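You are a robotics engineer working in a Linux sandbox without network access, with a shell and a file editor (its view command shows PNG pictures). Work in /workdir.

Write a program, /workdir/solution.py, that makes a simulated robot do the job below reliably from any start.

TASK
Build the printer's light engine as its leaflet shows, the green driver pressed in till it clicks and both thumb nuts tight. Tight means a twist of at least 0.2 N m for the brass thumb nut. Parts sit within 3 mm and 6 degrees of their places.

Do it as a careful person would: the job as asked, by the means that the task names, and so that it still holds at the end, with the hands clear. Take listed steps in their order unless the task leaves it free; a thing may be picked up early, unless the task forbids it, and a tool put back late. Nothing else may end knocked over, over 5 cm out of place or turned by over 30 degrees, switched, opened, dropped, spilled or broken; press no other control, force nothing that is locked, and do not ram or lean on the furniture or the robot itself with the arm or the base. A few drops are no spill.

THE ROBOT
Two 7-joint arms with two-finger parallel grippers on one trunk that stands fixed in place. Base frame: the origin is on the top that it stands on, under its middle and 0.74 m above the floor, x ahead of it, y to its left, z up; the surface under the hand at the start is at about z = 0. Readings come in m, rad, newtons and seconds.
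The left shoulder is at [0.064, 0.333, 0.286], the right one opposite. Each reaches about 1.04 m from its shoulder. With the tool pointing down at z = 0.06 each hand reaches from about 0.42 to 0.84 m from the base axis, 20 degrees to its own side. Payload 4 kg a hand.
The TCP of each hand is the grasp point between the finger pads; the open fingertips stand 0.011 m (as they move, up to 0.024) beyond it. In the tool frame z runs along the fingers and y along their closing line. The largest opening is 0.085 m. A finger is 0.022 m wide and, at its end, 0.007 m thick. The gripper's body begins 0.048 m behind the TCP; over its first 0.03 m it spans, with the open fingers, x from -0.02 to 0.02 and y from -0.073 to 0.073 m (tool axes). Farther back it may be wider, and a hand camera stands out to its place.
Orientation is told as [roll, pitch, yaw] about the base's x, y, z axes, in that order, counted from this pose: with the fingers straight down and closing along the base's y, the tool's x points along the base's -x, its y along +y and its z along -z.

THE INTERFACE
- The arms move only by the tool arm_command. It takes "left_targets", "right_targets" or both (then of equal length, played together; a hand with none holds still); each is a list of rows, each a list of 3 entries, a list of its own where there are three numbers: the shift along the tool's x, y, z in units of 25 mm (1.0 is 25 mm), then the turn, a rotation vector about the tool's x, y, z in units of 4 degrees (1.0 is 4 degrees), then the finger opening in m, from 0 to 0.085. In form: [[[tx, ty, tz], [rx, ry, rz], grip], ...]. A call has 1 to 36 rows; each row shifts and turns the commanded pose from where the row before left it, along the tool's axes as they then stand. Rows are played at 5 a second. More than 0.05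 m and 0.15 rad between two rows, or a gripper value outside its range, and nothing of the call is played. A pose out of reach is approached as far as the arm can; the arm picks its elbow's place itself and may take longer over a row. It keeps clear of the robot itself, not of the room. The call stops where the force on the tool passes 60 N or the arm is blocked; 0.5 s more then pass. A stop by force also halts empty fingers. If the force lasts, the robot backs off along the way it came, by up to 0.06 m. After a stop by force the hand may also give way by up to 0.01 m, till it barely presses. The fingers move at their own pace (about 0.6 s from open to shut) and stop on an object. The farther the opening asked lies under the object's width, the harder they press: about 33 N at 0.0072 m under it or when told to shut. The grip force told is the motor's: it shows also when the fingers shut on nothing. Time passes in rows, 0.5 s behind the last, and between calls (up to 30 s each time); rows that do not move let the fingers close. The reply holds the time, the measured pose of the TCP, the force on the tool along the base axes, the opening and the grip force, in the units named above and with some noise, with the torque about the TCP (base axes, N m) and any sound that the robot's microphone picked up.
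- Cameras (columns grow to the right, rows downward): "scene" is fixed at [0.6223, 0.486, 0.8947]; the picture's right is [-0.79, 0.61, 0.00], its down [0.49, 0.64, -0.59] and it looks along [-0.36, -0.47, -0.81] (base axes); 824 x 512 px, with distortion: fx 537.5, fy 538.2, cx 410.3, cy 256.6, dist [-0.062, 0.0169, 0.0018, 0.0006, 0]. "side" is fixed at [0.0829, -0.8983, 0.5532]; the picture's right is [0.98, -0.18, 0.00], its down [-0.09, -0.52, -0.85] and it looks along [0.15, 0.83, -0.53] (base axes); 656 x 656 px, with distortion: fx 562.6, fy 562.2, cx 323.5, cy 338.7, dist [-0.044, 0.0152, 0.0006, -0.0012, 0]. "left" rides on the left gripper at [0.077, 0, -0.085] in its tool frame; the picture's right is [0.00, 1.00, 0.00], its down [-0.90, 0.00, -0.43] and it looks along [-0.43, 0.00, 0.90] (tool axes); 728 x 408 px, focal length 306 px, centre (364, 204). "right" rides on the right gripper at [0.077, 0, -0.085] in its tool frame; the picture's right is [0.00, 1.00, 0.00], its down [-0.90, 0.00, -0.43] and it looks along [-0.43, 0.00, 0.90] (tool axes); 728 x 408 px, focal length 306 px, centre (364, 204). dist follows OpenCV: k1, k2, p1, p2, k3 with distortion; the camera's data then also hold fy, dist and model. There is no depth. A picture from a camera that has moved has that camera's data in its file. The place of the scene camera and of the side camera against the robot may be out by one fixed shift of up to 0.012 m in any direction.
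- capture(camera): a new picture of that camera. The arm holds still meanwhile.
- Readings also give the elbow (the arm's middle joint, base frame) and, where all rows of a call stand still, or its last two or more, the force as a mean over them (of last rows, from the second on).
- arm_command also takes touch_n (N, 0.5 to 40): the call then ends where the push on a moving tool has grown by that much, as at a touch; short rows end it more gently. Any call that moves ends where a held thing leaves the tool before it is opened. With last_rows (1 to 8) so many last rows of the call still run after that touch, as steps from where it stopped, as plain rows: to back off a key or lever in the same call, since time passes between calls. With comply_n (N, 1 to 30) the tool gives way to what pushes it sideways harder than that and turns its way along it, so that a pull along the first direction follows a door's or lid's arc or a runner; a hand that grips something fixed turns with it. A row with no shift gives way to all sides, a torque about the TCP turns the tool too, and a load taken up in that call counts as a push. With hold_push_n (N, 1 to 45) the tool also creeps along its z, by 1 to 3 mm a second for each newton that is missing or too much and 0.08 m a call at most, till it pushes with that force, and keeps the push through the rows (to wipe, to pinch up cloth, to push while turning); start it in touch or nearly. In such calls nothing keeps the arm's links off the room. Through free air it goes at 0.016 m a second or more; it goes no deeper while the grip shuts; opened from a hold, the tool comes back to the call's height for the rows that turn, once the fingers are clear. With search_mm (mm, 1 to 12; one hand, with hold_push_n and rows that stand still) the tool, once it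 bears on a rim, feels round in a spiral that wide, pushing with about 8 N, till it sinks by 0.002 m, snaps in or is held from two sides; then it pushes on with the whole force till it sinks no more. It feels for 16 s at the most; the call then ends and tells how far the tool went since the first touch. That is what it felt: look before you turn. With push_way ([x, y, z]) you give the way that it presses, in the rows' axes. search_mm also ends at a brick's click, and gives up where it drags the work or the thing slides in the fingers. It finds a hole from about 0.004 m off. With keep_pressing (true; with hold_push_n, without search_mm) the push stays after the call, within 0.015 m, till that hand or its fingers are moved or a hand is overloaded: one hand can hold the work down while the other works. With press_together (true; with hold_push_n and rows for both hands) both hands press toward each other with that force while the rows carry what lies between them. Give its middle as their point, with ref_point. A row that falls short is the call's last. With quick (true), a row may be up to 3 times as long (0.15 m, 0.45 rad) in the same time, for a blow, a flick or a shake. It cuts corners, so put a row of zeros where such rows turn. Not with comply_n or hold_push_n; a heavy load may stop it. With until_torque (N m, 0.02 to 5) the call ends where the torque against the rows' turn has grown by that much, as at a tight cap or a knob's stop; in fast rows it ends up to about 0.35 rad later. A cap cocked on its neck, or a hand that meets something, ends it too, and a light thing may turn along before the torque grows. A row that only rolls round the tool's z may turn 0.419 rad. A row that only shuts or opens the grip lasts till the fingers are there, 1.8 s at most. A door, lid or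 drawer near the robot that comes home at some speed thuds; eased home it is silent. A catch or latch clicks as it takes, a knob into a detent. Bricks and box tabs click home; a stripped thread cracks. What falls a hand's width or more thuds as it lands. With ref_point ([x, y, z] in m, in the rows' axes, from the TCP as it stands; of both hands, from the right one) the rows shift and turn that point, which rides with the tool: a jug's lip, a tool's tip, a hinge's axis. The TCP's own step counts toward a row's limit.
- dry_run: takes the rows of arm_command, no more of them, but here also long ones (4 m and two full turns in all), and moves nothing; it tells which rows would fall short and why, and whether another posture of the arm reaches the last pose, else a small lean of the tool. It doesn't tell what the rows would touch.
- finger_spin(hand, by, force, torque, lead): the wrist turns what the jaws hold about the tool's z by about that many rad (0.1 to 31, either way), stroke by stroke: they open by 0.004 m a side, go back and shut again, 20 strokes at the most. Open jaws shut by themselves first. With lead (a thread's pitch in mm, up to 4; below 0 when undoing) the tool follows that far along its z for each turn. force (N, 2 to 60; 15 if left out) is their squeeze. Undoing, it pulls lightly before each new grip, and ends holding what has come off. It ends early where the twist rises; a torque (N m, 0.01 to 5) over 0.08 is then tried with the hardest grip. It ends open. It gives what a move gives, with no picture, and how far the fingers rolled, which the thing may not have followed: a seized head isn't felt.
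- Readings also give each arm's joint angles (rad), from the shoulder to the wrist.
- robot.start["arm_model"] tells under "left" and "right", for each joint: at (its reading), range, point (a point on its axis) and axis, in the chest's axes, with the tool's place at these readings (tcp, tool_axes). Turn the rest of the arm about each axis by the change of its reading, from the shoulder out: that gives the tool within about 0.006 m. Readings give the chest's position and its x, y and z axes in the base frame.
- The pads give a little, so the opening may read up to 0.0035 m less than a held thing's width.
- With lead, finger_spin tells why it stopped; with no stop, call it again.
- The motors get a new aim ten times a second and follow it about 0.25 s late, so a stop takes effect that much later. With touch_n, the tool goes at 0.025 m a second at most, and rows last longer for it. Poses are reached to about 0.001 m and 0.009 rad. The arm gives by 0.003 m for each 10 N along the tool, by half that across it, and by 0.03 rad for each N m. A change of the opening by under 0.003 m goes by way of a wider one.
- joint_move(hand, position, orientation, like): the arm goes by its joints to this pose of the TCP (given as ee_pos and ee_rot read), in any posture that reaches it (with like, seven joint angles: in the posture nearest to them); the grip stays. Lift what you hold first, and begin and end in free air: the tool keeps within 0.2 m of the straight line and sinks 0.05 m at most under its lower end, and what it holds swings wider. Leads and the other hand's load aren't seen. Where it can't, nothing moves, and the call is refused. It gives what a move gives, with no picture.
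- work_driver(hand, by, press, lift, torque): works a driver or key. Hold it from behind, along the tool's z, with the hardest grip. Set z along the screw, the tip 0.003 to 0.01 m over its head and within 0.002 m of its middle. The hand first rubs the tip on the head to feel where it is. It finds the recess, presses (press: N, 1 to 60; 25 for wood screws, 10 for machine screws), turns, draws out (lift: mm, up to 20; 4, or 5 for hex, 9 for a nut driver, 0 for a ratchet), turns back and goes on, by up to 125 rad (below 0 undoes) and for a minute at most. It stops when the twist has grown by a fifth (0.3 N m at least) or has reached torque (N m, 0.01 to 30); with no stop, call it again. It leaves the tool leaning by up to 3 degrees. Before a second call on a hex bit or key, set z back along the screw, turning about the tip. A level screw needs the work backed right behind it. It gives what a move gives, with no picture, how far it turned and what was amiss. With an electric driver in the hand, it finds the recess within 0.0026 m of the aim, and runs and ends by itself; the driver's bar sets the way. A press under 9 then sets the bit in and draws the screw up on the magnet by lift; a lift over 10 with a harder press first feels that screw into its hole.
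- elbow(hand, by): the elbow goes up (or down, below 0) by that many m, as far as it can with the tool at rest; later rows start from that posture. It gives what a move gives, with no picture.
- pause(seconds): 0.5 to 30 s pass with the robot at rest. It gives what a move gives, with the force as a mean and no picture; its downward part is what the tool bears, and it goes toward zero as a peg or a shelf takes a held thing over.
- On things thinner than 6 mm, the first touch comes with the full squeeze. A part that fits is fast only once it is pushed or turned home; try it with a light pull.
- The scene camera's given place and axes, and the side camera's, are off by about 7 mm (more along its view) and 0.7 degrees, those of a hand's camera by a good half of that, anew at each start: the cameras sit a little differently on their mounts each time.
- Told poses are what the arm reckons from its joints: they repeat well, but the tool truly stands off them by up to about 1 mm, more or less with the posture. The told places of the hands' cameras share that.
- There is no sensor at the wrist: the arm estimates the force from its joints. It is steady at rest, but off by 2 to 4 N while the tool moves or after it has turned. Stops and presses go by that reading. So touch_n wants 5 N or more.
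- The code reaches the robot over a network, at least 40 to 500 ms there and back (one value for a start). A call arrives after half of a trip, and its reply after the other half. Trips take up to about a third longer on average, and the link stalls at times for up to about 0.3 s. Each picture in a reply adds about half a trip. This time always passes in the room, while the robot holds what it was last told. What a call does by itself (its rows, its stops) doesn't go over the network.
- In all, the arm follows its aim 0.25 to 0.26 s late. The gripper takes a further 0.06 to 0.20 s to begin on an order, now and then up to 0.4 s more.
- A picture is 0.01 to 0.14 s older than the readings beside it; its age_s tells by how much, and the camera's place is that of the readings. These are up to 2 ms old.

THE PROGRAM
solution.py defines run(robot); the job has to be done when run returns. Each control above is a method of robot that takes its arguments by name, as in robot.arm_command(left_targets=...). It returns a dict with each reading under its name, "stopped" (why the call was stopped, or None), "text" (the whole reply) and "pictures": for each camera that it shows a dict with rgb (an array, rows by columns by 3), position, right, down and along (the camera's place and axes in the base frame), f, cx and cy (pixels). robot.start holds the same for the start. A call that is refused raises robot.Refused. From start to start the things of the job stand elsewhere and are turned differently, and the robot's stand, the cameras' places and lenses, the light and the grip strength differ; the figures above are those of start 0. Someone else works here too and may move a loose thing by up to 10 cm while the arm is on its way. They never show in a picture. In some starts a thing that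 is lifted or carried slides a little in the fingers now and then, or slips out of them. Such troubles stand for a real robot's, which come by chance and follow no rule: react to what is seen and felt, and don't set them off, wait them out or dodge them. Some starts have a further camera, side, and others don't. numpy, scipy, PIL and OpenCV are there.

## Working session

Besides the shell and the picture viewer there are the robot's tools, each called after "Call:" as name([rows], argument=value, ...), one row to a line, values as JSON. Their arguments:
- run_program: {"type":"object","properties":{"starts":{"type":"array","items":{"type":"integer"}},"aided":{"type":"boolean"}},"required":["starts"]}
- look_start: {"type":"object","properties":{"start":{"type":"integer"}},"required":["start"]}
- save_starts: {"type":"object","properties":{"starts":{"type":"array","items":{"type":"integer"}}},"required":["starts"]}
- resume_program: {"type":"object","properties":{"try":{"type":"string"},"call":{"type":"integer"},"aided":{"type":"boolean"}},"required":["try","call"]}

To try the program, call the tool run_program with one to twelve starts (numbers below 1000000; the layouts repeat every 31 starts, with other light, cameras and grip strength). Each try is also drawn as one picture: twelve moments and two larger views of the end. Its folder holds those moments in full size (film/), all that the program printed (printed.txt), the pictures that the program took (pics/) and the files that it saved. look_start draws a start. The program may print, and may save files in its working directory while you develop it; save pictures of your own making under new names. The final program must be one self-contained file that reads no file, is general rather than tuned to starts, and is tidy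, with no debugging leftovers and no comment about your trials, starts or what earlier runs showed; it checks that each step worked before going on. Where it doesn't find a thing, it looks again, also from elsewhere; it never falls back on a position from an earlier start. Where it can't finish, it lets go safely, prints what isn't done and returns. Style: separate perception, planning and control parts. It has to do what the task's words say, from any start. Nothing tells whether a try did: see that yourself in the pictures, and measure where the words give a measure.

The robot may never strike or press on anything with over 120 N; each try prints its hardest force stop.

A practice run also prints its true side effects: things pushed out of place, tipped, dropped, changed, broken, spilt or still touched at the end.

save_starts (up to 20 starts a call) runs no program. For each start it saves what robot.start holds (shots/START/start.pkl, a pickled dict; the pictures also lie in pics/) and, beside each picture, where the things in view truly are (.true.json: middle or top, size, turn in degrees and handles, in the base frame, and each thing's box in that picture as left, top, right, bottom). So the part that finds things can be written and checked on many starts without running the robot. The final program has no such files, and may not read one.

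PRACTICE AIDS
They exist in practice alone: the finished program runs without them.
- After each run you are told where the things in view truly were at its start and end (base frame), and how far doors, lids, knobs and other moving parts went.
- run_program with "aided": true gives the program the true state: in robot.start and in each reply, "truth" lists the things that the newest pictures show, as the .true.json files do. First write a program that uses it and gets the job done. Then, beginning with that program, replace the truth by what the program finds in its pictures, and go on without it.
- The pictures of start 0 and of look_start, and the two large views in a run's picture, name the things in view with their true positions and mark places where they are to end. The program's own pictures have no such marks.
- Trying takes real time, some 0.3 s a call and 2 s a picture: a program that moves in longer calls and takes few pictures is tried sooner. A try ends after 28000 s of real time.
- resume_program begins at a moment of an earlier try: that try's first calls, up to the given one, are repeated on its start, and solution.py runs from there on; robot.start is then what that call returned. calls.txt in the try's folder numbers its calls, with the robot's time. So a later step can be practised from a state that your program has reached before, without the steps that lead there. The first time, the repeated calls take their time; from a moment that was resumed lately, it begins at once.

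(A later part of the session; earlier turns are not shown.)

```bash
cd /workdir && cat src/00_head.py src/10_shape.py src/15_things.py
```

```text
"""Builds the printer's light engine as its leaflet shows.

The file has five parts: geometry, shapes, perception, planning and control.
Lengths are in m, angles in rad, and poses are 4 x 4 matrices in the base frame.
"""
import collections
import contextlib
import dataclasses
import functools
import itertools

import cv2
import numpy as np
from scipy import ndimage
from scipy.optimize import least_squares
from scipy.spatial import ConvexHull, distance_matrix
from scipy.spatial.transform import Rotation

MM = 0.001
DEG = np.pi / 180
HANDS = ("left", "right")


# =============================================================================
# GEOMETRY
# =============================================================================

def pose(x=0.0, y=0.0, z=0.0, yaw=0.0):
    c, s = np.cos(yaw), np.sin(yaw)
    return np.array([[c, -s, 0, x], [s, c, 0, y], [0, 0, 1, z], [0, 0, 0, 1.0]])


def twist(shift=(0, 0, 0), turn=(0, 0, 0)):
    """The pose made of a shift and a rotation vector."""
    frame = np.eye(4)
    frame[:3, :3] = cv2.Rodrigues(np.array(turn, float))[0]
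    frame[:3, 3] = shift
    return frame


def inverse(frame):
    back = np.eye(4)
    back[:3, :3] = frame[:3, :3].T
    back[:3, 3] = -frame[:3, :3].T @ frame[:3, 3]
    return back


def apply(frame, points):
    return np.asarray(points, float) @ frame[:3, :3].T + frame[:3, 3]


def raised(frame, height):
    return pose(z=height) @ frame


def turns_round(count):
    return [pose(yaw=2 * np.pi * i / count) for i in range(count)]


def heading(frame):
    return np.arctan2(frame[1, 0], frame[0, 0])


def flattened(frame):
    """The same pose, but upright on the table."""
    return pose(frame[0, 3], frame[1, 3], 0, heading(frame))


def tilt(frame):
    return np.arccos(np.clip(frame[2, 2], -1, 1))


def turn_of(frame):
    return Rotation.from_matrix(frame[:3, :3]).as_rotvec()


def distance(first, second):
    return np.linalg.norm(first[:3, 3] - second[:3, 3])


def angle_between(first, second):
    return np.linalg.norm(turn_of(inverse(first) @ second))


def wrap(angle, period=2 * np.pi):
    return (angle + period / 2) % period - period / 2


def unit(vectors):
    return vectors / np.maximum(np.linalg.norm(vectors, axis=-1, keepdims=True), 1e-12)


def lattice(*ranges):
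    return np.stack(np.meshgrid(*ranges), axis=-1).reshape(-1, len(ranges))


def prism_distance(beside, above):
    """The distance from an upright solid, given how far beside it and how far above it a point is."""
    return (np.hypot(np.maximum(beside, 0), np.maximum(above, 0))
            + np.minimum(np.maximum(beside, above), 0))


def beads(start, end, radius):
    """Balls, as rows of x, y, z and radius, that fill a rod."""
    count = int(np.ceil(np.linalg.norm(np.subtract(end, start)) / (0.7 * radius))) + 1
    return np.c_[np.linspace(start, end, count), np.full(count, radius)]


def moved_balls(frame, balls):
    return np.c_[apply(frame, balls[:, :3]), balls[:, 3]]


TOOL_DOWN = np.diag([-1.0, 1.0, -1.0, 1.0])


def told_tool(reading, hand):
    frame = twist(reading[hand + "_ee_pos"])
    frame[:3, :3] = Rotation.from_euler("xyz", reading[hand + "_ee_rot"]).as_matrix()
    return frame @ TOOL_DOWN


# =============================================================================
# SHAPES
# =============================================================================

class Shape:
    """A rigid thing as boxes and upright cylinders, with the edges that a camera sees of it.

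    The building methods take millimetres.
    """

    def __init__(self, spacing=2.5):
        self.spacing = spacing
        self.points = np.zeros((0, 3))
        self.tangents = np.zeros((0, 3))
        self.boxes = []
        self.cylinders = []

    def _add(self, points, tangents):
        self.points = np.vstack([self.points, points * MM])
        self.tangents = np.vstack([self.tangents, unit(tangents)])
        return self

    def line(self, start, end):
        start, span = np.array(start, float), np.subtract(end, start)
        count = max(1, int(np.linalg.norm(span) / self.spacing))
        along = (np.arange(count)[:, None] + 0.75) / (count + 0.5)
        return self._add(start + along * span, np.tile(span, (count, 1)))

    def rectangle(self, x, y, z, length, width):
        corners = [(x + i * length / 2, y + j * width / 2, z)
                   for i, j in ((1, 1), (-1, 1), (-1, -1), (1, -1))]
        for start, end in zip(corners, corners[1:] + corners[:1]):
            self.line(start, end)
        return self

    def circle(self, x, y, z, diameter):
        count = max(12, int(1.5 * np.pi * diameter / self.spacing))
        angles = np.arange(count) * 2 * np.pi / count
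        c, s = np.cos(angles), np.sin(angles)
        return self._add(np.c_[x + diameter / 2 * c, y + diameter / 2 * s, z + 0 * c],
                         np.c_[-s, c, 0 * c])

    def solid(self, x, y, bottom, top, length, width):
        """A box that hides what is behind it, but whose edges aren't used."""
        self.boxes.append(np.array([[x - length / 2, y - width / 2, bottom],
                                    [x + length / 2, y + width / 2, top]]) * MM)
        return self

    def cage(self, x, y, bottom, top, length, width):
        """The twelve edges of a box."""
        for i, j in itertools.product((-0.5, 0.5), repeat=2):
            self.line((x + i * length, y + j * width, bottom), (x + i * length, y + j * width, top))
        return self.rectangle(x, y, bottom, length, width).rectangle(x, y, top, length, width)

    def box(self, *measures):
        return self.solid(*measures).cage(*measures)

    def walls(self, x, y, bottom, top, length, width, wall):
        """Four walls round an open well."""
        for side in (-0.5, 0.5):
            self.solid(x + side * (length - wall), y, bottom, top, wall, width)
            self.solid(x, y + side * (width - wall), bottom, top, length, wall)
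        return self.cage(x, y, bottom, top, length, width)

    def cylinder(self, x, y, bottom, top, diameter):
        self.cylinders.append(np.array([x, y, bottom, top, diameter / 2]) * MM)
        return self

    def radius(self):
        return np.linalg.norm(self.points, axis=1).max()

    def edges(self, eye):
        """Points and tangents of all edges, with the cylinders' outlines as seen from the eye."""
        points, tangents = [self.points], [self.tangents]
        for x, y, bottom, top, radius in self.cylinders:
            distance = np.hypot(eye[0] - x, eye[1] - y)
            if distance < 1.5 * radius:
                continue
            heights = np.arange(bottom + 1.5 * MM, top - MM, self.spacing * MM)
            for side in (-1, 1):
                angle = np.arctan2(eye[1] - y, eye[0] - x) + side * np.arccos(radius / distance)
                points.append(np.c_[0 * heights + x + radius * np.cos(angle),
                                    0 * heights + y + radius * np.sin(angle), heights])
                tangents.append(np.tile([0.0, 0.0, 1.0], (len(heights), 1)))
        return np.vstack(points), np.vstack(tangents)

    def hides(self, points, eye, margin):
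        """Which points the solids, grown by the margin, hide from the eye."""
        rays = eye - points
        rays[np.abs(rays) < 1e-9] = 1e-9
        hidden = np.zeros(len(points), bool)
        for low, high in self.boxes:
            first, second = (low - margin - points) / rays, (high + margin - points) / rays
            enter = np.minimum(first, second).max(axis=1)
            leave = np.maximum(first, second).min(axis=1)
            hidden |= np.maximum(enter, 0) < np.minimum(leave, 1)
        for x, y, bottom, top, radius in self.cylinders:
            offset = points[:, :2] - (x, y)
            square = (rays[:, :2] ** 2).sum(axis=1)
            nearest = -(offset * rays[:, :2]).sum(axis=1) / square
            half = np.sqrt(np.maximum(
                nearest ** 2 - ((offset ** 2).sum(axis=1) - (radius + margin) ** 2) / square, 0))
            first = (bottom - margin - points[:, 2]) / rays[:, 2]
            second = (top + margin - points[:, 2]) / rays[:, 2]
            enter = np.maximum(nearest - half, np.minimum(first, second))
            leave = np.minimum(nearest + half, np.maximum(first, second))
            hidden |= np.maximum(enter, 0) < np.minimum(leave, 1)
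        return hidden

    def distance(self, points):
        """How far each point is from the nearest solid."""
        distances = []
        for low, high in self.boxes:
            beyond = np.maximum(low - points, points - high)
            distances.append(prism_distance(prism_distance(beyond[:, 0], beyond[:, 1]), beyond[:, 2]))
        for x, y, bottom, top, radius in self.cylinders:
            distances.append(prism_distance(np.hypot(points[:, 0] - x, points[:, 1] - y) - radius,
                                            np.maximum(bottom - points[:, 2], points[:, 2] - top)))
        return np.min(distances, axis=0)


class TurnedShape:
    """A shape as it lies at this pose."""

    def __init__(self, shape, frame):
        self.shape, self.frame, self.back = shape, frame, inverse(frame)
        self.spacing = shape.spacing
        self.points, self.tangents = self.edges((0, 0, 10))
        self.radius = np.linalg.norm(self.points, axis=1).max()

    def edges(self, eye):
        points, tangents = self.shape.edges(apply(self.back, eye))
        return apply(self.frame, points), tangents @ self.frame[:3, :3].T

    def hides(self, points, eye, margin):
        return self.shape.hides(apply(self.back, points), apply(self.back, eye), margin)

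    def distance(self, points):
        return self.shape.distance(apply(self.back, points))


def fingertip(width):
    """How far the fingertips stand beyond the TCP at this opening."""
    return np.sqrt(0.0575 ** 2 - (width / 2 - 0.0057) ** 2) - 0.033


def finger_shape(width):
    shape, tip, half = Shape(), fingertip(width) / MM, width / 2 / MM
    for side in (-1, 1):
        shape.solid(0, side * (half + 3.7), tip - 37.5, tip, 22, 7.4)
        shape.solid(0, side * (half + 11), tip - 45, tip - 3, 15, 9)
        shape.solid(0, side * (half + 9), tip - 70, tip - 36, 30, 18)
        shape.solid(0, side * (half + 28), tip - 70, tip - 42, 30, 30)
    return shape.solid(0, 0, -80, -36, 40, 146)


def pad_shape():
    """The edges of the fully opened pads."""
    shape = Shape(1)
    for side in (-1, 1):
        for x, y in ((-11, 42.8), (11, 42.8), (11, 49.4)):
            shape.line((x, side * y, -26), (x, side * y, 6.7))
        shape.line((-7, side * 42.7, 10.9), (7, side * 42.7, 10.9))
        shape.line((10, side * 43.9, 9), (10, side * 49, 9))
        shape.line((11, side * 44.2, -26.5), (11, side * 49.5, -26.5))
    return shape


def sink_shape():
    shape = Shape()
    shape.solid(0, 0, 0, 6, 220, 194).rectangle(0, 0, 6, 220.1, 194)
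    shape.solid(0, 0, 0, 34, 215.1, 109.7).rectangle(0, 0, 34, 215.1, 109.7)
    for side in (-1, 1):
        shape.cylinder(side * 64, 28, 34, 53, 5).cylinder(side * 64, -28, 34, 53, 5)
        shape.cylinder(side * 94, 0, 34, 88, 6)
    shape.walls(0, -78, 6, 18, 52.8, 24.8, 1.5).rectangle(0, -78, 16.7, 46.6, 18.6)
    shape.walls(0, 79.4, 6, 16.8, 67.9, 32.6, 1.5).rectangle(0, 79.4, 15.5, 62, 26.4)
    return shape.rectangle(-68, -78, 6.2, 50.2, 24.1)


def bar_shape():
    shape = Shape(2).box(0, 0, 0, 8.3, 142, 31.8).rectangle(0, 0, 8.5, 116.7, 28.2)
    for x in (-42, 0, 42):
        shape.rectangle(x, 0, 9.2, 10.2, 10.2)
    return shape.circle(-64, 0, 8.3, 6).circle(64, 0, 8.3, 6)


def holder_shape():
    shape = Shape(2).box(0, 0, 0, 10, 142, 36)
    for x in (-42, 0, 42):
        shape.circle(x, 0, 10, 28.65)
    return shape.circle(-64, 0, 10, 5.6).circle(64, 0, 10, 5.6)


def lens_shape():
    shape = Shape(1.5).cylinder(0, 0, 2.9, 23.8, 28)
    return shape.circle(0, 0, 2.9, 28).circle(0, 0, 23.8, 28.1).circle(0, 0, 23.8, 24.9)


def fan_shape():
    return Shape(2).box(0, 0, 0.6, 60, 59.5, 24.7)


def driver_shape():
    shape = Shape(2).box(0, 0, 2, 41.1, 46, 18)
    for side in (-9, 9):
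        label = [(-20.1, side, 16.9), (20.1, side, 16.9), (20.1, side, 37.1), (-20.1, side, 37.1)]
        for start, end in zip(label, label[1:] + label[:1]):
            shape.line(start, end)
    return shape


def hood_shape():
    shape = Shape(3).walls(0, 0, 0, 44.6, 154.3, 104.1, 2.7).solid(0, 0, 4.8, 44.8, 150, 3)
    shape.rectangle(0, 0, 44.6, 148.8, 98.6).rectangle(0, 0, 0.2, 148.8, 98.6)
    for side in (-1, 1):
        for z in (4.8, 44.8):
            shape.line((-72, side * 1.5, z), (72, side * 1.5, z))
        shape.solid(side * 92.5, 0, 38, 44.8, 31, 27.7).circle(side * 94, 0, 44.8, 7.4)
        for z in (38, 44.8):
            shape.line((side * 108, -13.85, z), (side * 108, 13.85, z))
            for y in (-13.85, 13.85):
                shape.line((side * 78, y, z), (side * 108, y, z))
    return shape


def nut_shape():
    shape = Shape(1.5).cylinder(0, 0, 4.5, 15.2, 26.5)
    return shape.circle(0, 0, 4.5, 26.5).circle(0, 0, 15.2, 26.5).circle(0, 0, 15.2, 5.9)


def fallen_lens_shape():
    shape = lens_shape().cylinder(0, 0, 23.8, 26, 21).cylinder(0, 0, 26, 28.2, 13)
    return shape.cylinder(0, 0, 0, 2.4, 24).circle(0, 0, 0, 24.2)


def fallen_nut_shape():
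    return nut_shape().cylinder(0, 0, 0, 4.5, 13).circle(0, 0, 0, 13).circle(0, 0, 0, 5.9)


@dataclasses.dataclass(eq=False)
class Patch:
    """Some spots of a part, and the least and the most of their shade against the table's."""

    spots: np.ndarray
    colour: tuple
    facing: tuple = (0, 0, 1)


@dataclasses.dataclass(eq=False)
class Kind:
    """What the leaflet and the parts themselves tell of one kind of part, standing or fallen over."""

    name: str
    shape: Shape
    top: float            # the height of the outline that it shows from above
    patches: list
    holds: tuple = ()     # ways to hold it: turn in degrees; width, fingertip height and offset in mm
    seats: tuple = ()     # its places on the heat sink
    hover: float = 0.0    # the height over its seat at which it is still free
    proud: float = 0.0    # and at which it rests till it is pressed or screwed home
    sides: int = 2        # how often it looks the same in a full turn
    righted: "Kind" = None      # if it has fallen over: its kind after a quarter turn back up
    lying: np.ndarray = None    # and the pose of that in its own frame

    @property
    def round(self):
        return self.sides > 4

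    @property
    def part(self):
        return self.righted.part if self.righted else self


def patch(colour, xs, ys, zs, facing=(0, 0, 1)):
    return Patch(lattice(xs, ys, zs) * MM, colour, facing)


def seats(xs, ys, z):
    return tuple(pose(x * MM, y * MM, z * MM) for y in ys for x in xs)


def tipped(kind, shape, middle, roll, height, top, patches, holds, sides=1):
    """The kind tipped over toward x and rolled about x, till its middle is at this height."""
    lying = twist((0, 0, height * MM), (roll * DEG, 0, 0)) @ twist(turn=(0, 90 * DEG, 0)) @ pose(z=-middle * MM)
    holds = [(turn + half, *measures) for turn, *measures in holds for half in (0, 180)]
    return Kind(kind.name, TurnedShape(shape, lying), top * MM, patches, holds,
                sides=sides, righted=kind, lying=lying)


WHITE = (0.15, -0.04, -0.1), (0.9, 0.07, 0.04)
PALE = (-0.8, -0.04, -0.2), (0.9, 0.1, 0.04)
BLACK = (-1.8, -0.06, -0.09), (-0.25, 0.08, 0.08)
VIOLET = (-0.3, -0.02, 0.14), (0.45, 0.1, 0.35)
LILAC = (-0.7, -0.04, 0.08), (0.5, 0.1, 0.35)
GREEN = (-0.5, -0.9, -0.6), (0.4, -0.25, -0.15)
BRASS = (-1.3, 0.0, -1.3), (0.9, 0.35, -0.25)

PADS = pad_shape()
ROBOT_FEET = (Shape().cylinder(60, 330, 0, 200, 96).cylinder(60, -330, 0, 200, 96)
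              .cylinder(0, 0, 0, 95, 96).solid(-24, 0, 90, 120, 192, 68))
SINK = Kind("heat sink", sink_shape(), 0.034, [patch(WHITE, (-102, -86, 86, 102), (-48, -26, 26, 48), [34])],
            sides=1)
BAR = Kind("lamp bar", bar_shape(), 0.0085, [patch(WHITE, (-54, -21, 21, 54), (-8, 0, 8), [8])],
           [(0, 32, 2, x) for x in (0, 25, -25)], seats([0], (28, -28), 34), hover=0.023)
HOLDER = Kind("lens holder", holder_shape(), 0.01, [patch(BLACK, (-60, -21, 21, 60), (-11, 11), [10])],
              [(0, 36, 2, x) for x in (0, 25, -25)], seats([0], (28, -28), 43), hover=0.015)
LENS = Kind("lens", lens_shape(), 0.024, [patch(VIOLET, (-5, 0, 5), (-5, 0, 5), [26])],
            [(0, 28, 12, 0)], seats((0, -42, 42), (28, -28), 43.7), hover=0.014, sides=18)
FAN = Kind("fan", fan_shape(), 0.06, [patch(BLACK, (-20, 0, 20), [0], (25, 40, 55))],
           [(0, 25, 40, 0), (90, 59.5, 40, 0)], seats([0], [79.5], 6), hover=0.015)
DRIVER = Kind("driver", driver_shape(), 0.041, [patch(GREEN, (-16, -8, 0, 8, 16), (-3, 3), [39])],
              [(90, 46, 22, 0), (0, 18, 29, 0)], seats([0], [-78], 6), hover=0.016, proud=0.004)
HOOD = Kind("hood", hood_shape(), 0.045, [patch(BLACK, (-102, -83, 83, 102), (-8, 0, 8), [44])],
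            [(0, 3, 30, -21), (0, 3, 30, 21)], seats([0], [0], 34), hover=0.020)
NUT = Kind("thumb nut", nut_shape(), 0.015, [patch(BRASS, (-7, -5, 5, 7), (-5, 5), [14])],
           [(0, 26.5, 4, 0)], seats((94, -94), [0], 79), hover=0.012, proud=0.007, sides=18)
STEPS = (BAR, HOLDER, LENS, FAN, DRIVER, HOOD, NUT)

LYING_LENS = tipped(LENS, fallen_lens_shape(), middle=12, roll=90, height=14, top=14,
                    holds=[(0, 28, 2, 0), (90, 29, 3, 2.5)],
                    patches=[patch(WHITE, (-3, 1, 5), (-4, 0, 4), [27]),
                             patch(LILAC, [14], (-3, 0, 3), (16, 19), facing=(1, 0, 0.15)),
                             patch(PALE, [-12], (-3, 0, 3), (12, 16), facing=(-1, 0, -0.15))])
LYING_NUT = tipped(NUT, fallen_nut_shape(), middle=10, roll=90, height=13.3, top=13.3,
                   holds=[(0, 26.5, 2, 0), (90, 15, 3, -2.5)], patches=[patch(BRASS, (-2, 0, 2), (-5, 0, 5), [20])])
FALLEN = (
    tipped(FAN, FAN.shape, middle=30, roll=90, height=12.4, top=24.7, sides=4,
           holds=[(0, 59.5, 2, 0), (90, 59.5, 2, 0)], patches=[patch(BLACK, (-27, -20, 20, 27), (-28, 28), [25])]),
    tipped(DRIVER, DRIVER.shape, middle=21, roll=90, height=9, top=18, holds=[(0, 46, 2, 0), (90, 42, 2, 0)],
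           patches=[patch(GREEN, (-15, -9), (-16, -8, 0, 8, 16), [18]), patch(PALE, (0, 12), (-14, 0, 14), [18])]),
    tipped(DRIVER, DRIVER.shape, middle=21, roll=0, height=23, top=46,
           holds=[(0, 18, 14, 0)], patches=[patch(GREEN, (-14, -7, 0, 7, 14), (-3, 3), [45])]),
    LYING_LENS,
    tipped(LYING_LENS, LYING_LENS.shape, middle=14, roll=0, height=17, top=26, sides=18,
           holds=[(0, 28, 5, -2), (90, 28, 16, 0)], patches=[patch(WHITE, (-5, 0, 5), (-5, 0, 5), [29])]),
    LYING_NUT,
    tipped(LYING_NUT, LYING_NUT.shape, middle=13.3, roll=0, height=5.2, top=10.7, sides=18,
           holds=[(0, 26.5, 1.5, -3.5)], patches=[patch(BRASS, (-8, -6, 6, 8), (-6, 6), [10])]),
)
```

```bash
cd /workdir && cat src/20_fit.py src/22_table.py src/24_find.py
```

```text
# =============================================================================
# PERCEPTION
# =============================================================================

MOUNT = twist((0.077, 0, -0.085), (0, -25.47 * DEG, 0)) @ pose(yaw=90 * DEG)


class Camera:
    """A hand camera. Its error is how it truly sits against the nominal mount."""

    def __init__(self, start, hand):
        self.hand = hand
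        self.error = np.eye(4)
        self.offset = start["pictures"][hand]["position"] - (told_tool(start, hand) @ MOUNT)[:3, 3]


class View:
    """One picture of a hand camera."""

    def __init__(self, camera, picture, width):
        self.camera = camera
        self.rgb = picture["rgb"]
        self.image = cv2.GaussianBlur(self.rgb.astype(np.float32), (0, 0), 0.6)
        self.size = np.array(self.rgb.shape[1::-1])
        self.focal = picture["f"]
        self.centre = np.array([picture["cx"], picture["cy"]]) - 0.5
        axes = np.transpose([picture["right"], picture["down"], picture["along"]])
        self.told = twist(picture["position"] - camera.offset, turn_of(axes))
        self.tool = self.told @ inverse(MOUNT)
        self.fingers = finger_shape(width)

    @property
    def pose(self):
        return self.told @ self.camera.error

    def beside_fingers(self):
        mask = np.ones(self.rgb.shape[:2], np.uint8)
        for box in self.fingers.boxes:
            corners = apply(inverse(self.pose) @ self.tool, list(itertools.product(*box.T)))
            cv2.fillConvexPoly(mask, cv2.convexHull(np.int32(self.pixels(corners))), 0)
        return cv2.erode(mask, np.ones((9, 9))) > 0

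    def edges(self):
        return edge_field(self.image, 0.8)

    def table(self):
        return bare_table(self.image, self.beside_fingers)

    def table_shade(self):
        shown = self.table if self.table.any() else self.beside_fingers
        return np.median(shade(self.image[shown][::7]), axis=0)

    def pixels(self, points):
        """Where points, given in the camera's axes, lie in the picture."""
        return points[..., :2] / np.maximum(points[..., 2:], MM) * self.focal + self.centre

    def shows(self, mask, points):
        """Which points, given in the base frame, lie on the marked pixels."""
        pixels = np.round(self.pixels(apply(inverse(self.pose), points))).astype(int)
        inside = np.clip(pixels, 0, self.size - 1)
        return mask[inside[..., 1], inside[..., 0]] & (inside == pixels).all(axis=-1)

    def overlooks(self, points):
        """Which points it shows steeply from above."""
        steep = np.linalg.norm(points - self.pose[:3, 3], axis=-1) < 1.55 * self.pose[2, 3]
        return steep & self.shows(self.beside_fingers, points)

    def in_the_way(self, solids, shape, place):
        """Those of the solids that may hide some of a shape at this place."""
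        ray = unit(place[:3, 3] - self.pose[:3, 3])
        offsets = np.reshape([where[:3, 3] for _, where in solids], (-1, 3)) - place[:3, 3]
        asides = np.linalg.norm(np.cross(offsets, ray), axis=1)
        return [solid for solid, aside in zip(solids, asides) if aside < solid[0].radius + shape.radius]

    def sample(self, pixels):
        pixels = pixels.astype(np.float32)
        return cv2.remap(self.image, pixels[..., 0], pixels[..., 1], cv2.INTER_LINEAR,
                         borderMode=cv2.BORDER_REPLICATE)


class Trace:
    """The edges of one thing as one view should show them, and the picture's edges near them."""

    def __init__(self, view, shape, place, hiders, reach):
        seen = inverse(view.pose) @ place
        eye = inverse(seen)[:3, 3]
        points, tangents = shape.edges(eye)
        free = ~shape.hides(points, eye, -0.15 * MM)
        pixels = view.pixels(apply(seen, points))
        shown = free & (pixels > 4).all(axis=1) & (pixels < view.size - 5).all(axis=1)
        shown &= apply(seen, points)[:, 2] > 0.02
        hiders = view.in_the_way(hiders, shape, place)
        for other, where in hiders + ([] if shape is PADS else [(view.fingers, view.tool)]):
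            into = inverse(where) @ place
            shown[shown] = ~other.hides(apply(into, points[shown]), apply(into, eye), 1.2 * MM)
        self.share = shown.sum() / max(free.sum(), 1)
        self.points, self.pixels = points[shown], pixels[shown]
        ahead = view.pixels(apply(seen, self.points + tangents[shown] * shape.spacing * MM))
        along = unit(ahead - self.pixels)
        self.length = np.minimum(np.linalg.norm(ahead - self.pixels, axis=1) / 3, 1)
        self.across = along[:, ::-1] * (-1, 1)
        self.offset, self.strength = self._nearest_edges(view, along, reach)
        placed = apply(seen, self.points)
        slope = np.c_[self.across, -(self.across * placed[:, :2]).sum(axis=1) / placed[:, 2]]
        slope = slope * view.focal / placed[:, 2:] @ view.pose[:3, :3].T
        self.gradient = (slope[:, :, None] * np.c_[self.points, np.ones(len(slope))][:, None]).reshape(-1, 12)

    def _nearest_edges(self, view, along, reach):
        if not len(along):
            return np.zeros(0), np.zeros(0)
        steps = np.arange(-reach - 1, reach + 1.01, 0.5)
        line = self.pixels[:, None] + steps[:, None] * self.across[:, None]
        profile = sum(view.sample(line + k * along[:, None]) for k in (-1, 0, 1)) / 3
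        contrast, steps = np.sqrt(((profile[:, 2:] - profile[:, :-2]) ** 2).mean(axis=2)), steps[2:-2]
        before, here, after = contrast[:, :-2], contrast[:, 1:-1], contrast[:, 2:]
        merit = (here >= before) * (here > after) * here / (here + 8) * np.exp(-(steps / reach) ** 2)
        best = np.arange(len(merit)), merit.argmax(axis=1)
        found = merit[best] > 0
        fine = 0.25 * (before - after)[best] / np.minimum((before - 2 * here + after)[best], -1e-6)
        return np.where(found, steps[best[1]] + fine, 0), found * np.clip((here[best] - 1.5) / 6, 0, 1)

    def support(self):
        """The length of edge that the picture confirms."""
        return (self.length * self.strength * np.exp(-(self.offset / 1.0) ** 2)).sum()


def align(sights_at, spread, reaches):
    """Finds the parameters at which the things' edges lie on the pictures' edges.

    sights_at(parameters) lists (view, shape, place, hiders). Each parameter is expected to be
    zero, give or take its spread. The reaches tell how many pixels to search in each round.
    """
    spread = np.array(spread, float)
    scaled = np.zeros(len(spread))
    for reach in reaches:
        sights = sights_at(scaled * spread)
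        traces = [Trace(*sight, reach) for sight in sights]
        nudged = [sights_at((scaled + 1e-5 * step) * spread) for step in np.eye(len(spread))]
        slopes = np.vstack([
            trace.gradient @ np.array([(other[i][2] - sight[2])[:3].ravel() for other in nudged]).T
            for i, (trace, sight) in enumerate(zip(traces, sights))]) * 1e5
        offsets = np.concatenate([trace.offset for trace in traces])
        trust = np.concatenate([4 * trace.length * trace.strength for trace in traces])
        change = np.zeros(len(spread))
        for _ in range(5):
            weights = trust / (1 + ((offsets - slopes @ change) / (0.25 * reach)) ** 2) ** 2
            change = np.linalg.solve(slopes.T @ (slopes * weights[:, None]) + np.eye(len(spread)),
                                     slopes.T @ (weights * offsets) - scaled)
        scaled += change
    return scaled * spread


def agreement(sights):
    """Which share of the edges that should show does show."""
    traces = [Trace(*sight, 2) for sight in sights]
    return sum(trace.support() for trace in traces) / (sum(trace.length.sum() for trace in traces) + 2)


def fit(view, shape, place, spread, hiders=(), reaches=(4, 3, 2, 1.5)):
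    """The pose near the given one that suits the picture best, and how well it does.

    The spread tells how far it may be off along and about its own axes.
    """
    def sights_at(change):
        return [(view, shape, place @ twist(change[:3], change[3:]), hiders)]

    sights = sights_at(align(sights_at, spread, reaches))
    return sights[0][2], agreement(sights)


def best_fit(fits):
    return max(fits, key=lambda found: found[1])


def shade(colours):
    """The brightness, and red and blue against green, all on a log scale."""
    red, green, blue = np.moveaxis(np.log(colours + 8), -1, 0)
    return np.stack([green, red - green, blue - green], axis=-1)


def bare_table(image, usable):
    """Which pixels show the table: the largest plain grey patch, and those like it."""
    logs = np.log(cv2.GaussianBlur(image, (0, 0), 1.2) + 20)
    slope = np.hypot(cv2.Sobel(logs, -1, 1, 0), cv2.Sobel(logs, -1, 0, 1)).max(axis=2) / 8
    plain = cv2.morphologyEx(np.uint8(usable & (slope < 0.012)), cv2.MORPH_OPEN, np.ones((5, 5)))
    _, labels, measures, _ = cv2.connectedComponentsWithStats(plain, connectivity=4)
    areas = measures[:, cv2.CC_STAT_AREA]
    shades = {label: np.median(shade(image[labels == label][::5]), axis=0)
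              for label in np.argsort(-areas) if label and areas[label] > 300}
    greys = [seen for seen in list(shades.values())[:3] if np.abs(seen[1:]).max() < 0.09]
    return np.isin(labels, [label for label, seen in shades.items()
                            if greys and np.linalg.norm((seen - greys[0]) / (0.35, 0.025, 0.025)) < 1])


class Terrain:
    """Where the room is known to be free.

    A line of sight that ends on bare table is free. Elsewhere something as tall as the leaflet's
    stand may be, and beyond the outline of all that is known to be free, a wall.
    """

    CELL = 0.01
    CORNER = np.array([-0.5, -1.3])
    CELLS = (190, 260)
    LEVELS = np.arange(0, 0.29, 0.02)
    TALLEST = 0.30

    def __init__(self, free_points):
        self.grid = np.stack(np.indices(self.CELLS), axis=-1) * self.CELL + self.CORNER
        self.height = np.full(self.CELLS, self.TALLEST)
        self.free_points = np.array(free_points)[:, :2]
        self.outlines = self.walls = None
        self.settle([])

    def add(self, view):
        for level in self.LEVELS:
            shown = view.shows(view.table, np.dstack([self.grid, np.full(self.CELLS, level)]))
            self.height[shown] = np.minimum(self.height[shown], level)

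    def settle(self, solids):
        """Works out the walls, and the outlines of what the known solids don't account for."""
        self.walls = ConvexHull(np.vstack([self.free_points, self.grid[self.height == 0]])).equations
        ground = np.c_[self.grid.reshape(-1, 2), np.full(self.height.size, 5 * MM)]
        unknown = self.height > 0
        for shape, place in solids:
            unknown &= shape.distance(apply(inverse(place), ground)).reshape(self.CELLS) > 0.025
        unknown = ndimage.binary_opening(unknown, np.ones((5, 5)), border_value=1)
        taller = [unknown & (self.height > level) for level in self.LEVELS]
        self.outlines = np.array([ndimage.distance_transform_edt(~cells)
                                  - ndimage.distance_transform_edt(cells) for cells in taller]) * self.CELL

    def _cells(self, points):
        cells = np.round((points[:, :2] - self.CORNER) / self.CELL).astype(int)
        return tuple(np.clip(cells, 0, np.array(self.CELLS) - 1).T)

    def height_at(self, points):
        return self.height[self._cells(points)]

    def surrounds(self, shape, place):
        """Whether a fair part of the ground round a thing was seen to be bare table."""
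        outline = shape.points * (1, 1, 0)
        return (self.height_at(apply(place, outline + 0.022 * unit(outline))) == 0).mean() > 0.15

    def distance(self, points):
        """How far each point is from all unknown things on the table."""
        beside = self.outlines[(slice(None),) + self._cells(points)]
        return prism_distance(beside, points[:, 2] - self.LEVELS[:, None] - 0.02).min(axis=0)

    def wall_distance(self, points):
        return -(points[:, :2] @ self.walls[:, :2].T + self.walls[:, 2]).max(axis=1)


def edge_field(image, blur):
    """Each pixel's edge as a vector, up to 1 long, at twice the angle of its normal."""
    logs = np.log(cv2.GaussianBlur(image, (0, 0), blur) + 20)
    right, down = cv2.Sobel(logs, -1, 1, 0) / 8, cv2.Sobel(logs, -1, 0, 1) / 8
    field = doubled(np.stack([right, down], axis=-1)).mean(axis=2)
    return field / (np.linalg.norm(field, axis=2, keepdims=True) + 0.03 ** 2)


def doubled(vectors):
    x, y = vectors[..., 0], vectors[..., 1]
    return np.stack([x * x - y * y, 2 * x * y], axis=-1)


def shift_merits(view, shape, place, shifts, hiders):
    """How well each shift, in the base frame, brings the shape's edges onto the picture's."""
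    trace = Trace(view, shape, place, hiders, 1)
    points = apply(inverse(view.pose), apply(place, trace.points[::2]) + shifts[:, None])
    pixels = np.clip(np.round(view.pixels(points)).astype(int), 0, view.size - 1)
    return (view.edges[pixels[..., 1], pixels[..., 0]] * doubled(trace.across[::2])).sum(axis=(1, 2))


def best_shifts(view, shape, place, shifts, count, hiders=()):
    return shifts[np.argsort(-shift_merits(view, shape, place, shifts, hiders))[:count]]


def best_turns(view, kind, place, hiders):
    """A few poses near this one, turned any way, that bring the edges best onto the picture's."""
    steps = np.linspace(-9 * MM, 9 * MM, 13)
    shifts, found = lattice(steps, steps, [0]), []
    for yaw in np.arange(0, 360 / kind.sides - 10, 12) * DEG:
        merits = shift_merits(view, kind.shape, place @ pose(yaw=yaw), shifts, hiders)
        turned = twist(shifts[merits.argmax()]) @ place @ pose(yaw=yaw)
        found.append((turned, merits.max() * colour_match(view, kind, turned, hiders)))
    return [turned for turned, _ in sorted(found, key=lambda one: -one[1])[:3]]


def find_pads(view):
    """Sets the camera's place on the hand by where the open fingers show in its picture."""
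    fits = [fit(view, PADS, twist(shift) @ view.tool, [MM, MM, MM, 0, 0, 0])
            for shift in best_shifts(view, PADS, view.tool, lattice(*[np.arange(-13, 14) * MM] * 3), 8)]
    seeming, _ = best_fit(fits)
    view.camera.error = inverse(MOUNT) @ inverse(seeming) @ view.pose


def colour_match(view, kind, place, hiders=()):
    """From 0 to 1: how well the colour at this place suits the kind, as far as it shows."""
    misfit, eye = 0, (inverse(place) @ view.pose)[:3, 3]
    hiders = view.in_the_way(hiders, kind.shape, place)
    for one in kind.patches:
        spots = apply(place, one.spots)
        spots = spots[view.shows(view.beside_fingers, spots) & ((eye - one.spots) @ one.facing > 0)]
        for shape, where in hiders:
            spots = spots[~shape.hides(apply(inverse(where), spots), (inverse(where) @ view.pose)[:3, 3], 2 * MM)]
        if len(spots) >= 3:
            colours = view.sample(view.pixels(apply(inverse(view.pose), spots))[None])[0]
            seen = np.median(shade(colours), axis=0) - view.table_shade
            misfit += (((seen - np.clip(seen, *one.colour)) / (0.2, 0.06, 0.06)) ** 2).sum()
    return np.exp(-misfit)


@functools.lru_cache(maxsize=None)
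def top_patterns(kind):
    """The cell size, and for each turn the edge field of the kind's top face."""
    shape = kind.shape
    cell = 1.5 * MM if shape.radius < 0.07 else 2.5 * MM
    top = (shape.points[:, 2] > kind.top - 1.2 * MM) & (np.abs(shape.tangents[:, 2]) < 0.5)
    half = int(np.linalg.norm(shape.points[top, :2], axis=1).max() / cell) + 2
    patterns = []
    for yaw in np.linspace(0, np.pi, 1 if kind.round else int(1.2 * half), endpoint=False):
        pattern = np.zeros((2 * half + 1, 2 * half + 1, 2), np.float32)
        cells = np.round(apply(pose(yaw=yaw), shape.points[top])[:, :2] / cell).astype(int) + half
        normals = apply(pose(yaw=yaw + np.pi / 2), shape.tangents[top])
        np.add.at(pattern, tuple(cells.T), doubled(normals[:, 1::-1]) / top.sum())
        patterns.append((yaw, pattern))
    return cell, half, patterns


def likely_places(view, kind, low, high, count, hiders):
    """Poses between the two corners at which the picture shows something like the kind's top."""
    cell, half, patterns = top_patterns(kind)
    grid = np.moveaxis(np.indices(np.int32((high - low) / cell) + 2 * half + 1), 0, -1)
    grid = np.dstack([low + (grid - half) * cell, np.full(grid.shape[:2], kind.top)])
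    field = edge_field(view.sample(view.pixels(apply(inverse(view.pose), grid))), 0.8)
    field *= view.shows(view.beside_fingers, grid)[..., None]
    merit, turn = -1, 0
    for yaw, pattern in patterns:
        match = cv2.matchTemplate(field, pattern, cv2.TM_CCORR)
        merit, turn = np.maximum(merit, match), np.where(match > merit, yaw, turn)
    peaks = np.argwhere((merit == ndimage.maximum_filter(merit, 7)) & (merit > 0.12))
    peaks = sorted(map(tuple, peaks), key=merit.__getitem__, reverse=True)[:40 * count]
    ends = (0, np.pi) if kind.sides == 1 else (0,)
    places = [pose(*(low + np.multiply(peak, cell)), 0, turn[peak] + end) for peak in peaks for end in ends]
    suited = (place for place in places if colour_match(view, kind, place, hiders) > 0.3)
    return itertools.islice(suited, count * len(ends))


def on_table(kind, spread=3 * MM):
    """How far the pose of a thing that stands on the table may be off."""
    return [spread, spread, 0.3 * MM, 0, 0, 0 if kind.round else spread / 0.05]


class Sighting:
    """Something in one picture that may be a thing of this kind, standing on the table."""

    def __init__(self, view, kind, guess, hiders):
        self.view, self.kind = view, kind
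        fits = [fit(view, kind.shape, start, on_table(kind), hiders)
                for start in (best_turns(view, kind, guess, hiders) if kind.righted else [guess])]
        place, suited = best_fit((place, agreed * colour_match(view, kind, place, hiders)) for place, agreed in fits)
        trace = Trace(view, kind.shape, place, hiders, 1)
        self.sureness = suited * min(trace.share / 0.7, 1)
        self.explained = (suited - 0.25) * trace.length.sum()
        self.top = inverse(view.pose) @ raised(place, kind.top)
        self.place = self.place_if((0, 0, 0))

    def place_if(self, turn):
        """Where it stands if the camera is turned about the fingers by this much."""
        camera = self.view.tool @ twist(turn=turn) @ MOUNT @ self.view.camera.error
        top = camera @ self.top
        ray = top[:3, 3] - camera[:3, 3]
        x, y, _ = camera[:3, 3] + ray * (self.kind.top - camera[2, 3]) / ray[2]
        return pose(x, y, 0, heading(top))


def sightings_in(view, kind, low, high, hiders=()):
    """What the picture shows of this kind between the two corners, the surest first."""
    guesses = likely_places(view, kind, low, high, len(kind.seats) + 4, hiders)
    kept = []
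    for sighting in sorted((Sighting(view, kind, guess, hiders) for guess in guesses),
                           key=lambda sighting: -sighting.sureness):
        if sighting.sureness > 0.3 and not overlaps(kind, sighting.place,
                                                    [(kind.shape, other.place) for other in kept]):
            kept.append(sighting)
    return kept


def overlaps(kind, place, solids):
    """Whether, seen from above, a thing there would reach into the bounds of one of the solids."""
    points = apply(place, kind.shape.points * 0.7)
    for shape, where in solids:
        reach = np.abs(shape.points[shape.points[:, 2] < 0.02, :2]).max(axis=0)
        if (np.abs(apply(inverse(where), points)[:, :2]) < reach).all(axis=1).any():
            return True
    return False


def aim_cameras(cameras, groups):
    """Turns the cameras about the fingers so that the sightings in each group fall together."""
    def scatter(turns):
        turn = dict(zip(cameras, turns.reshape(-1, 3)))
        places = [np.array([one.place_if(turn[one.view.camera])[:2, 3] for one in group]) for group in groups]
        return np.concatenate([turns / 0.01] + [(xy - xy.mean(axis=0)).ravel() / (0.7 * MM) for xy in places])

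    turns = least_squares(scatter, np.zeros(3 * len(cameras)), loss="soft_l1", x_scale=0.01).x
    for camera, turn in zip(cameras, turns.reshape(-1, 3)):
        camera.error = inverse(MOUNT) @ twist(turn=turn) @ MOUNT @ camera.error
```

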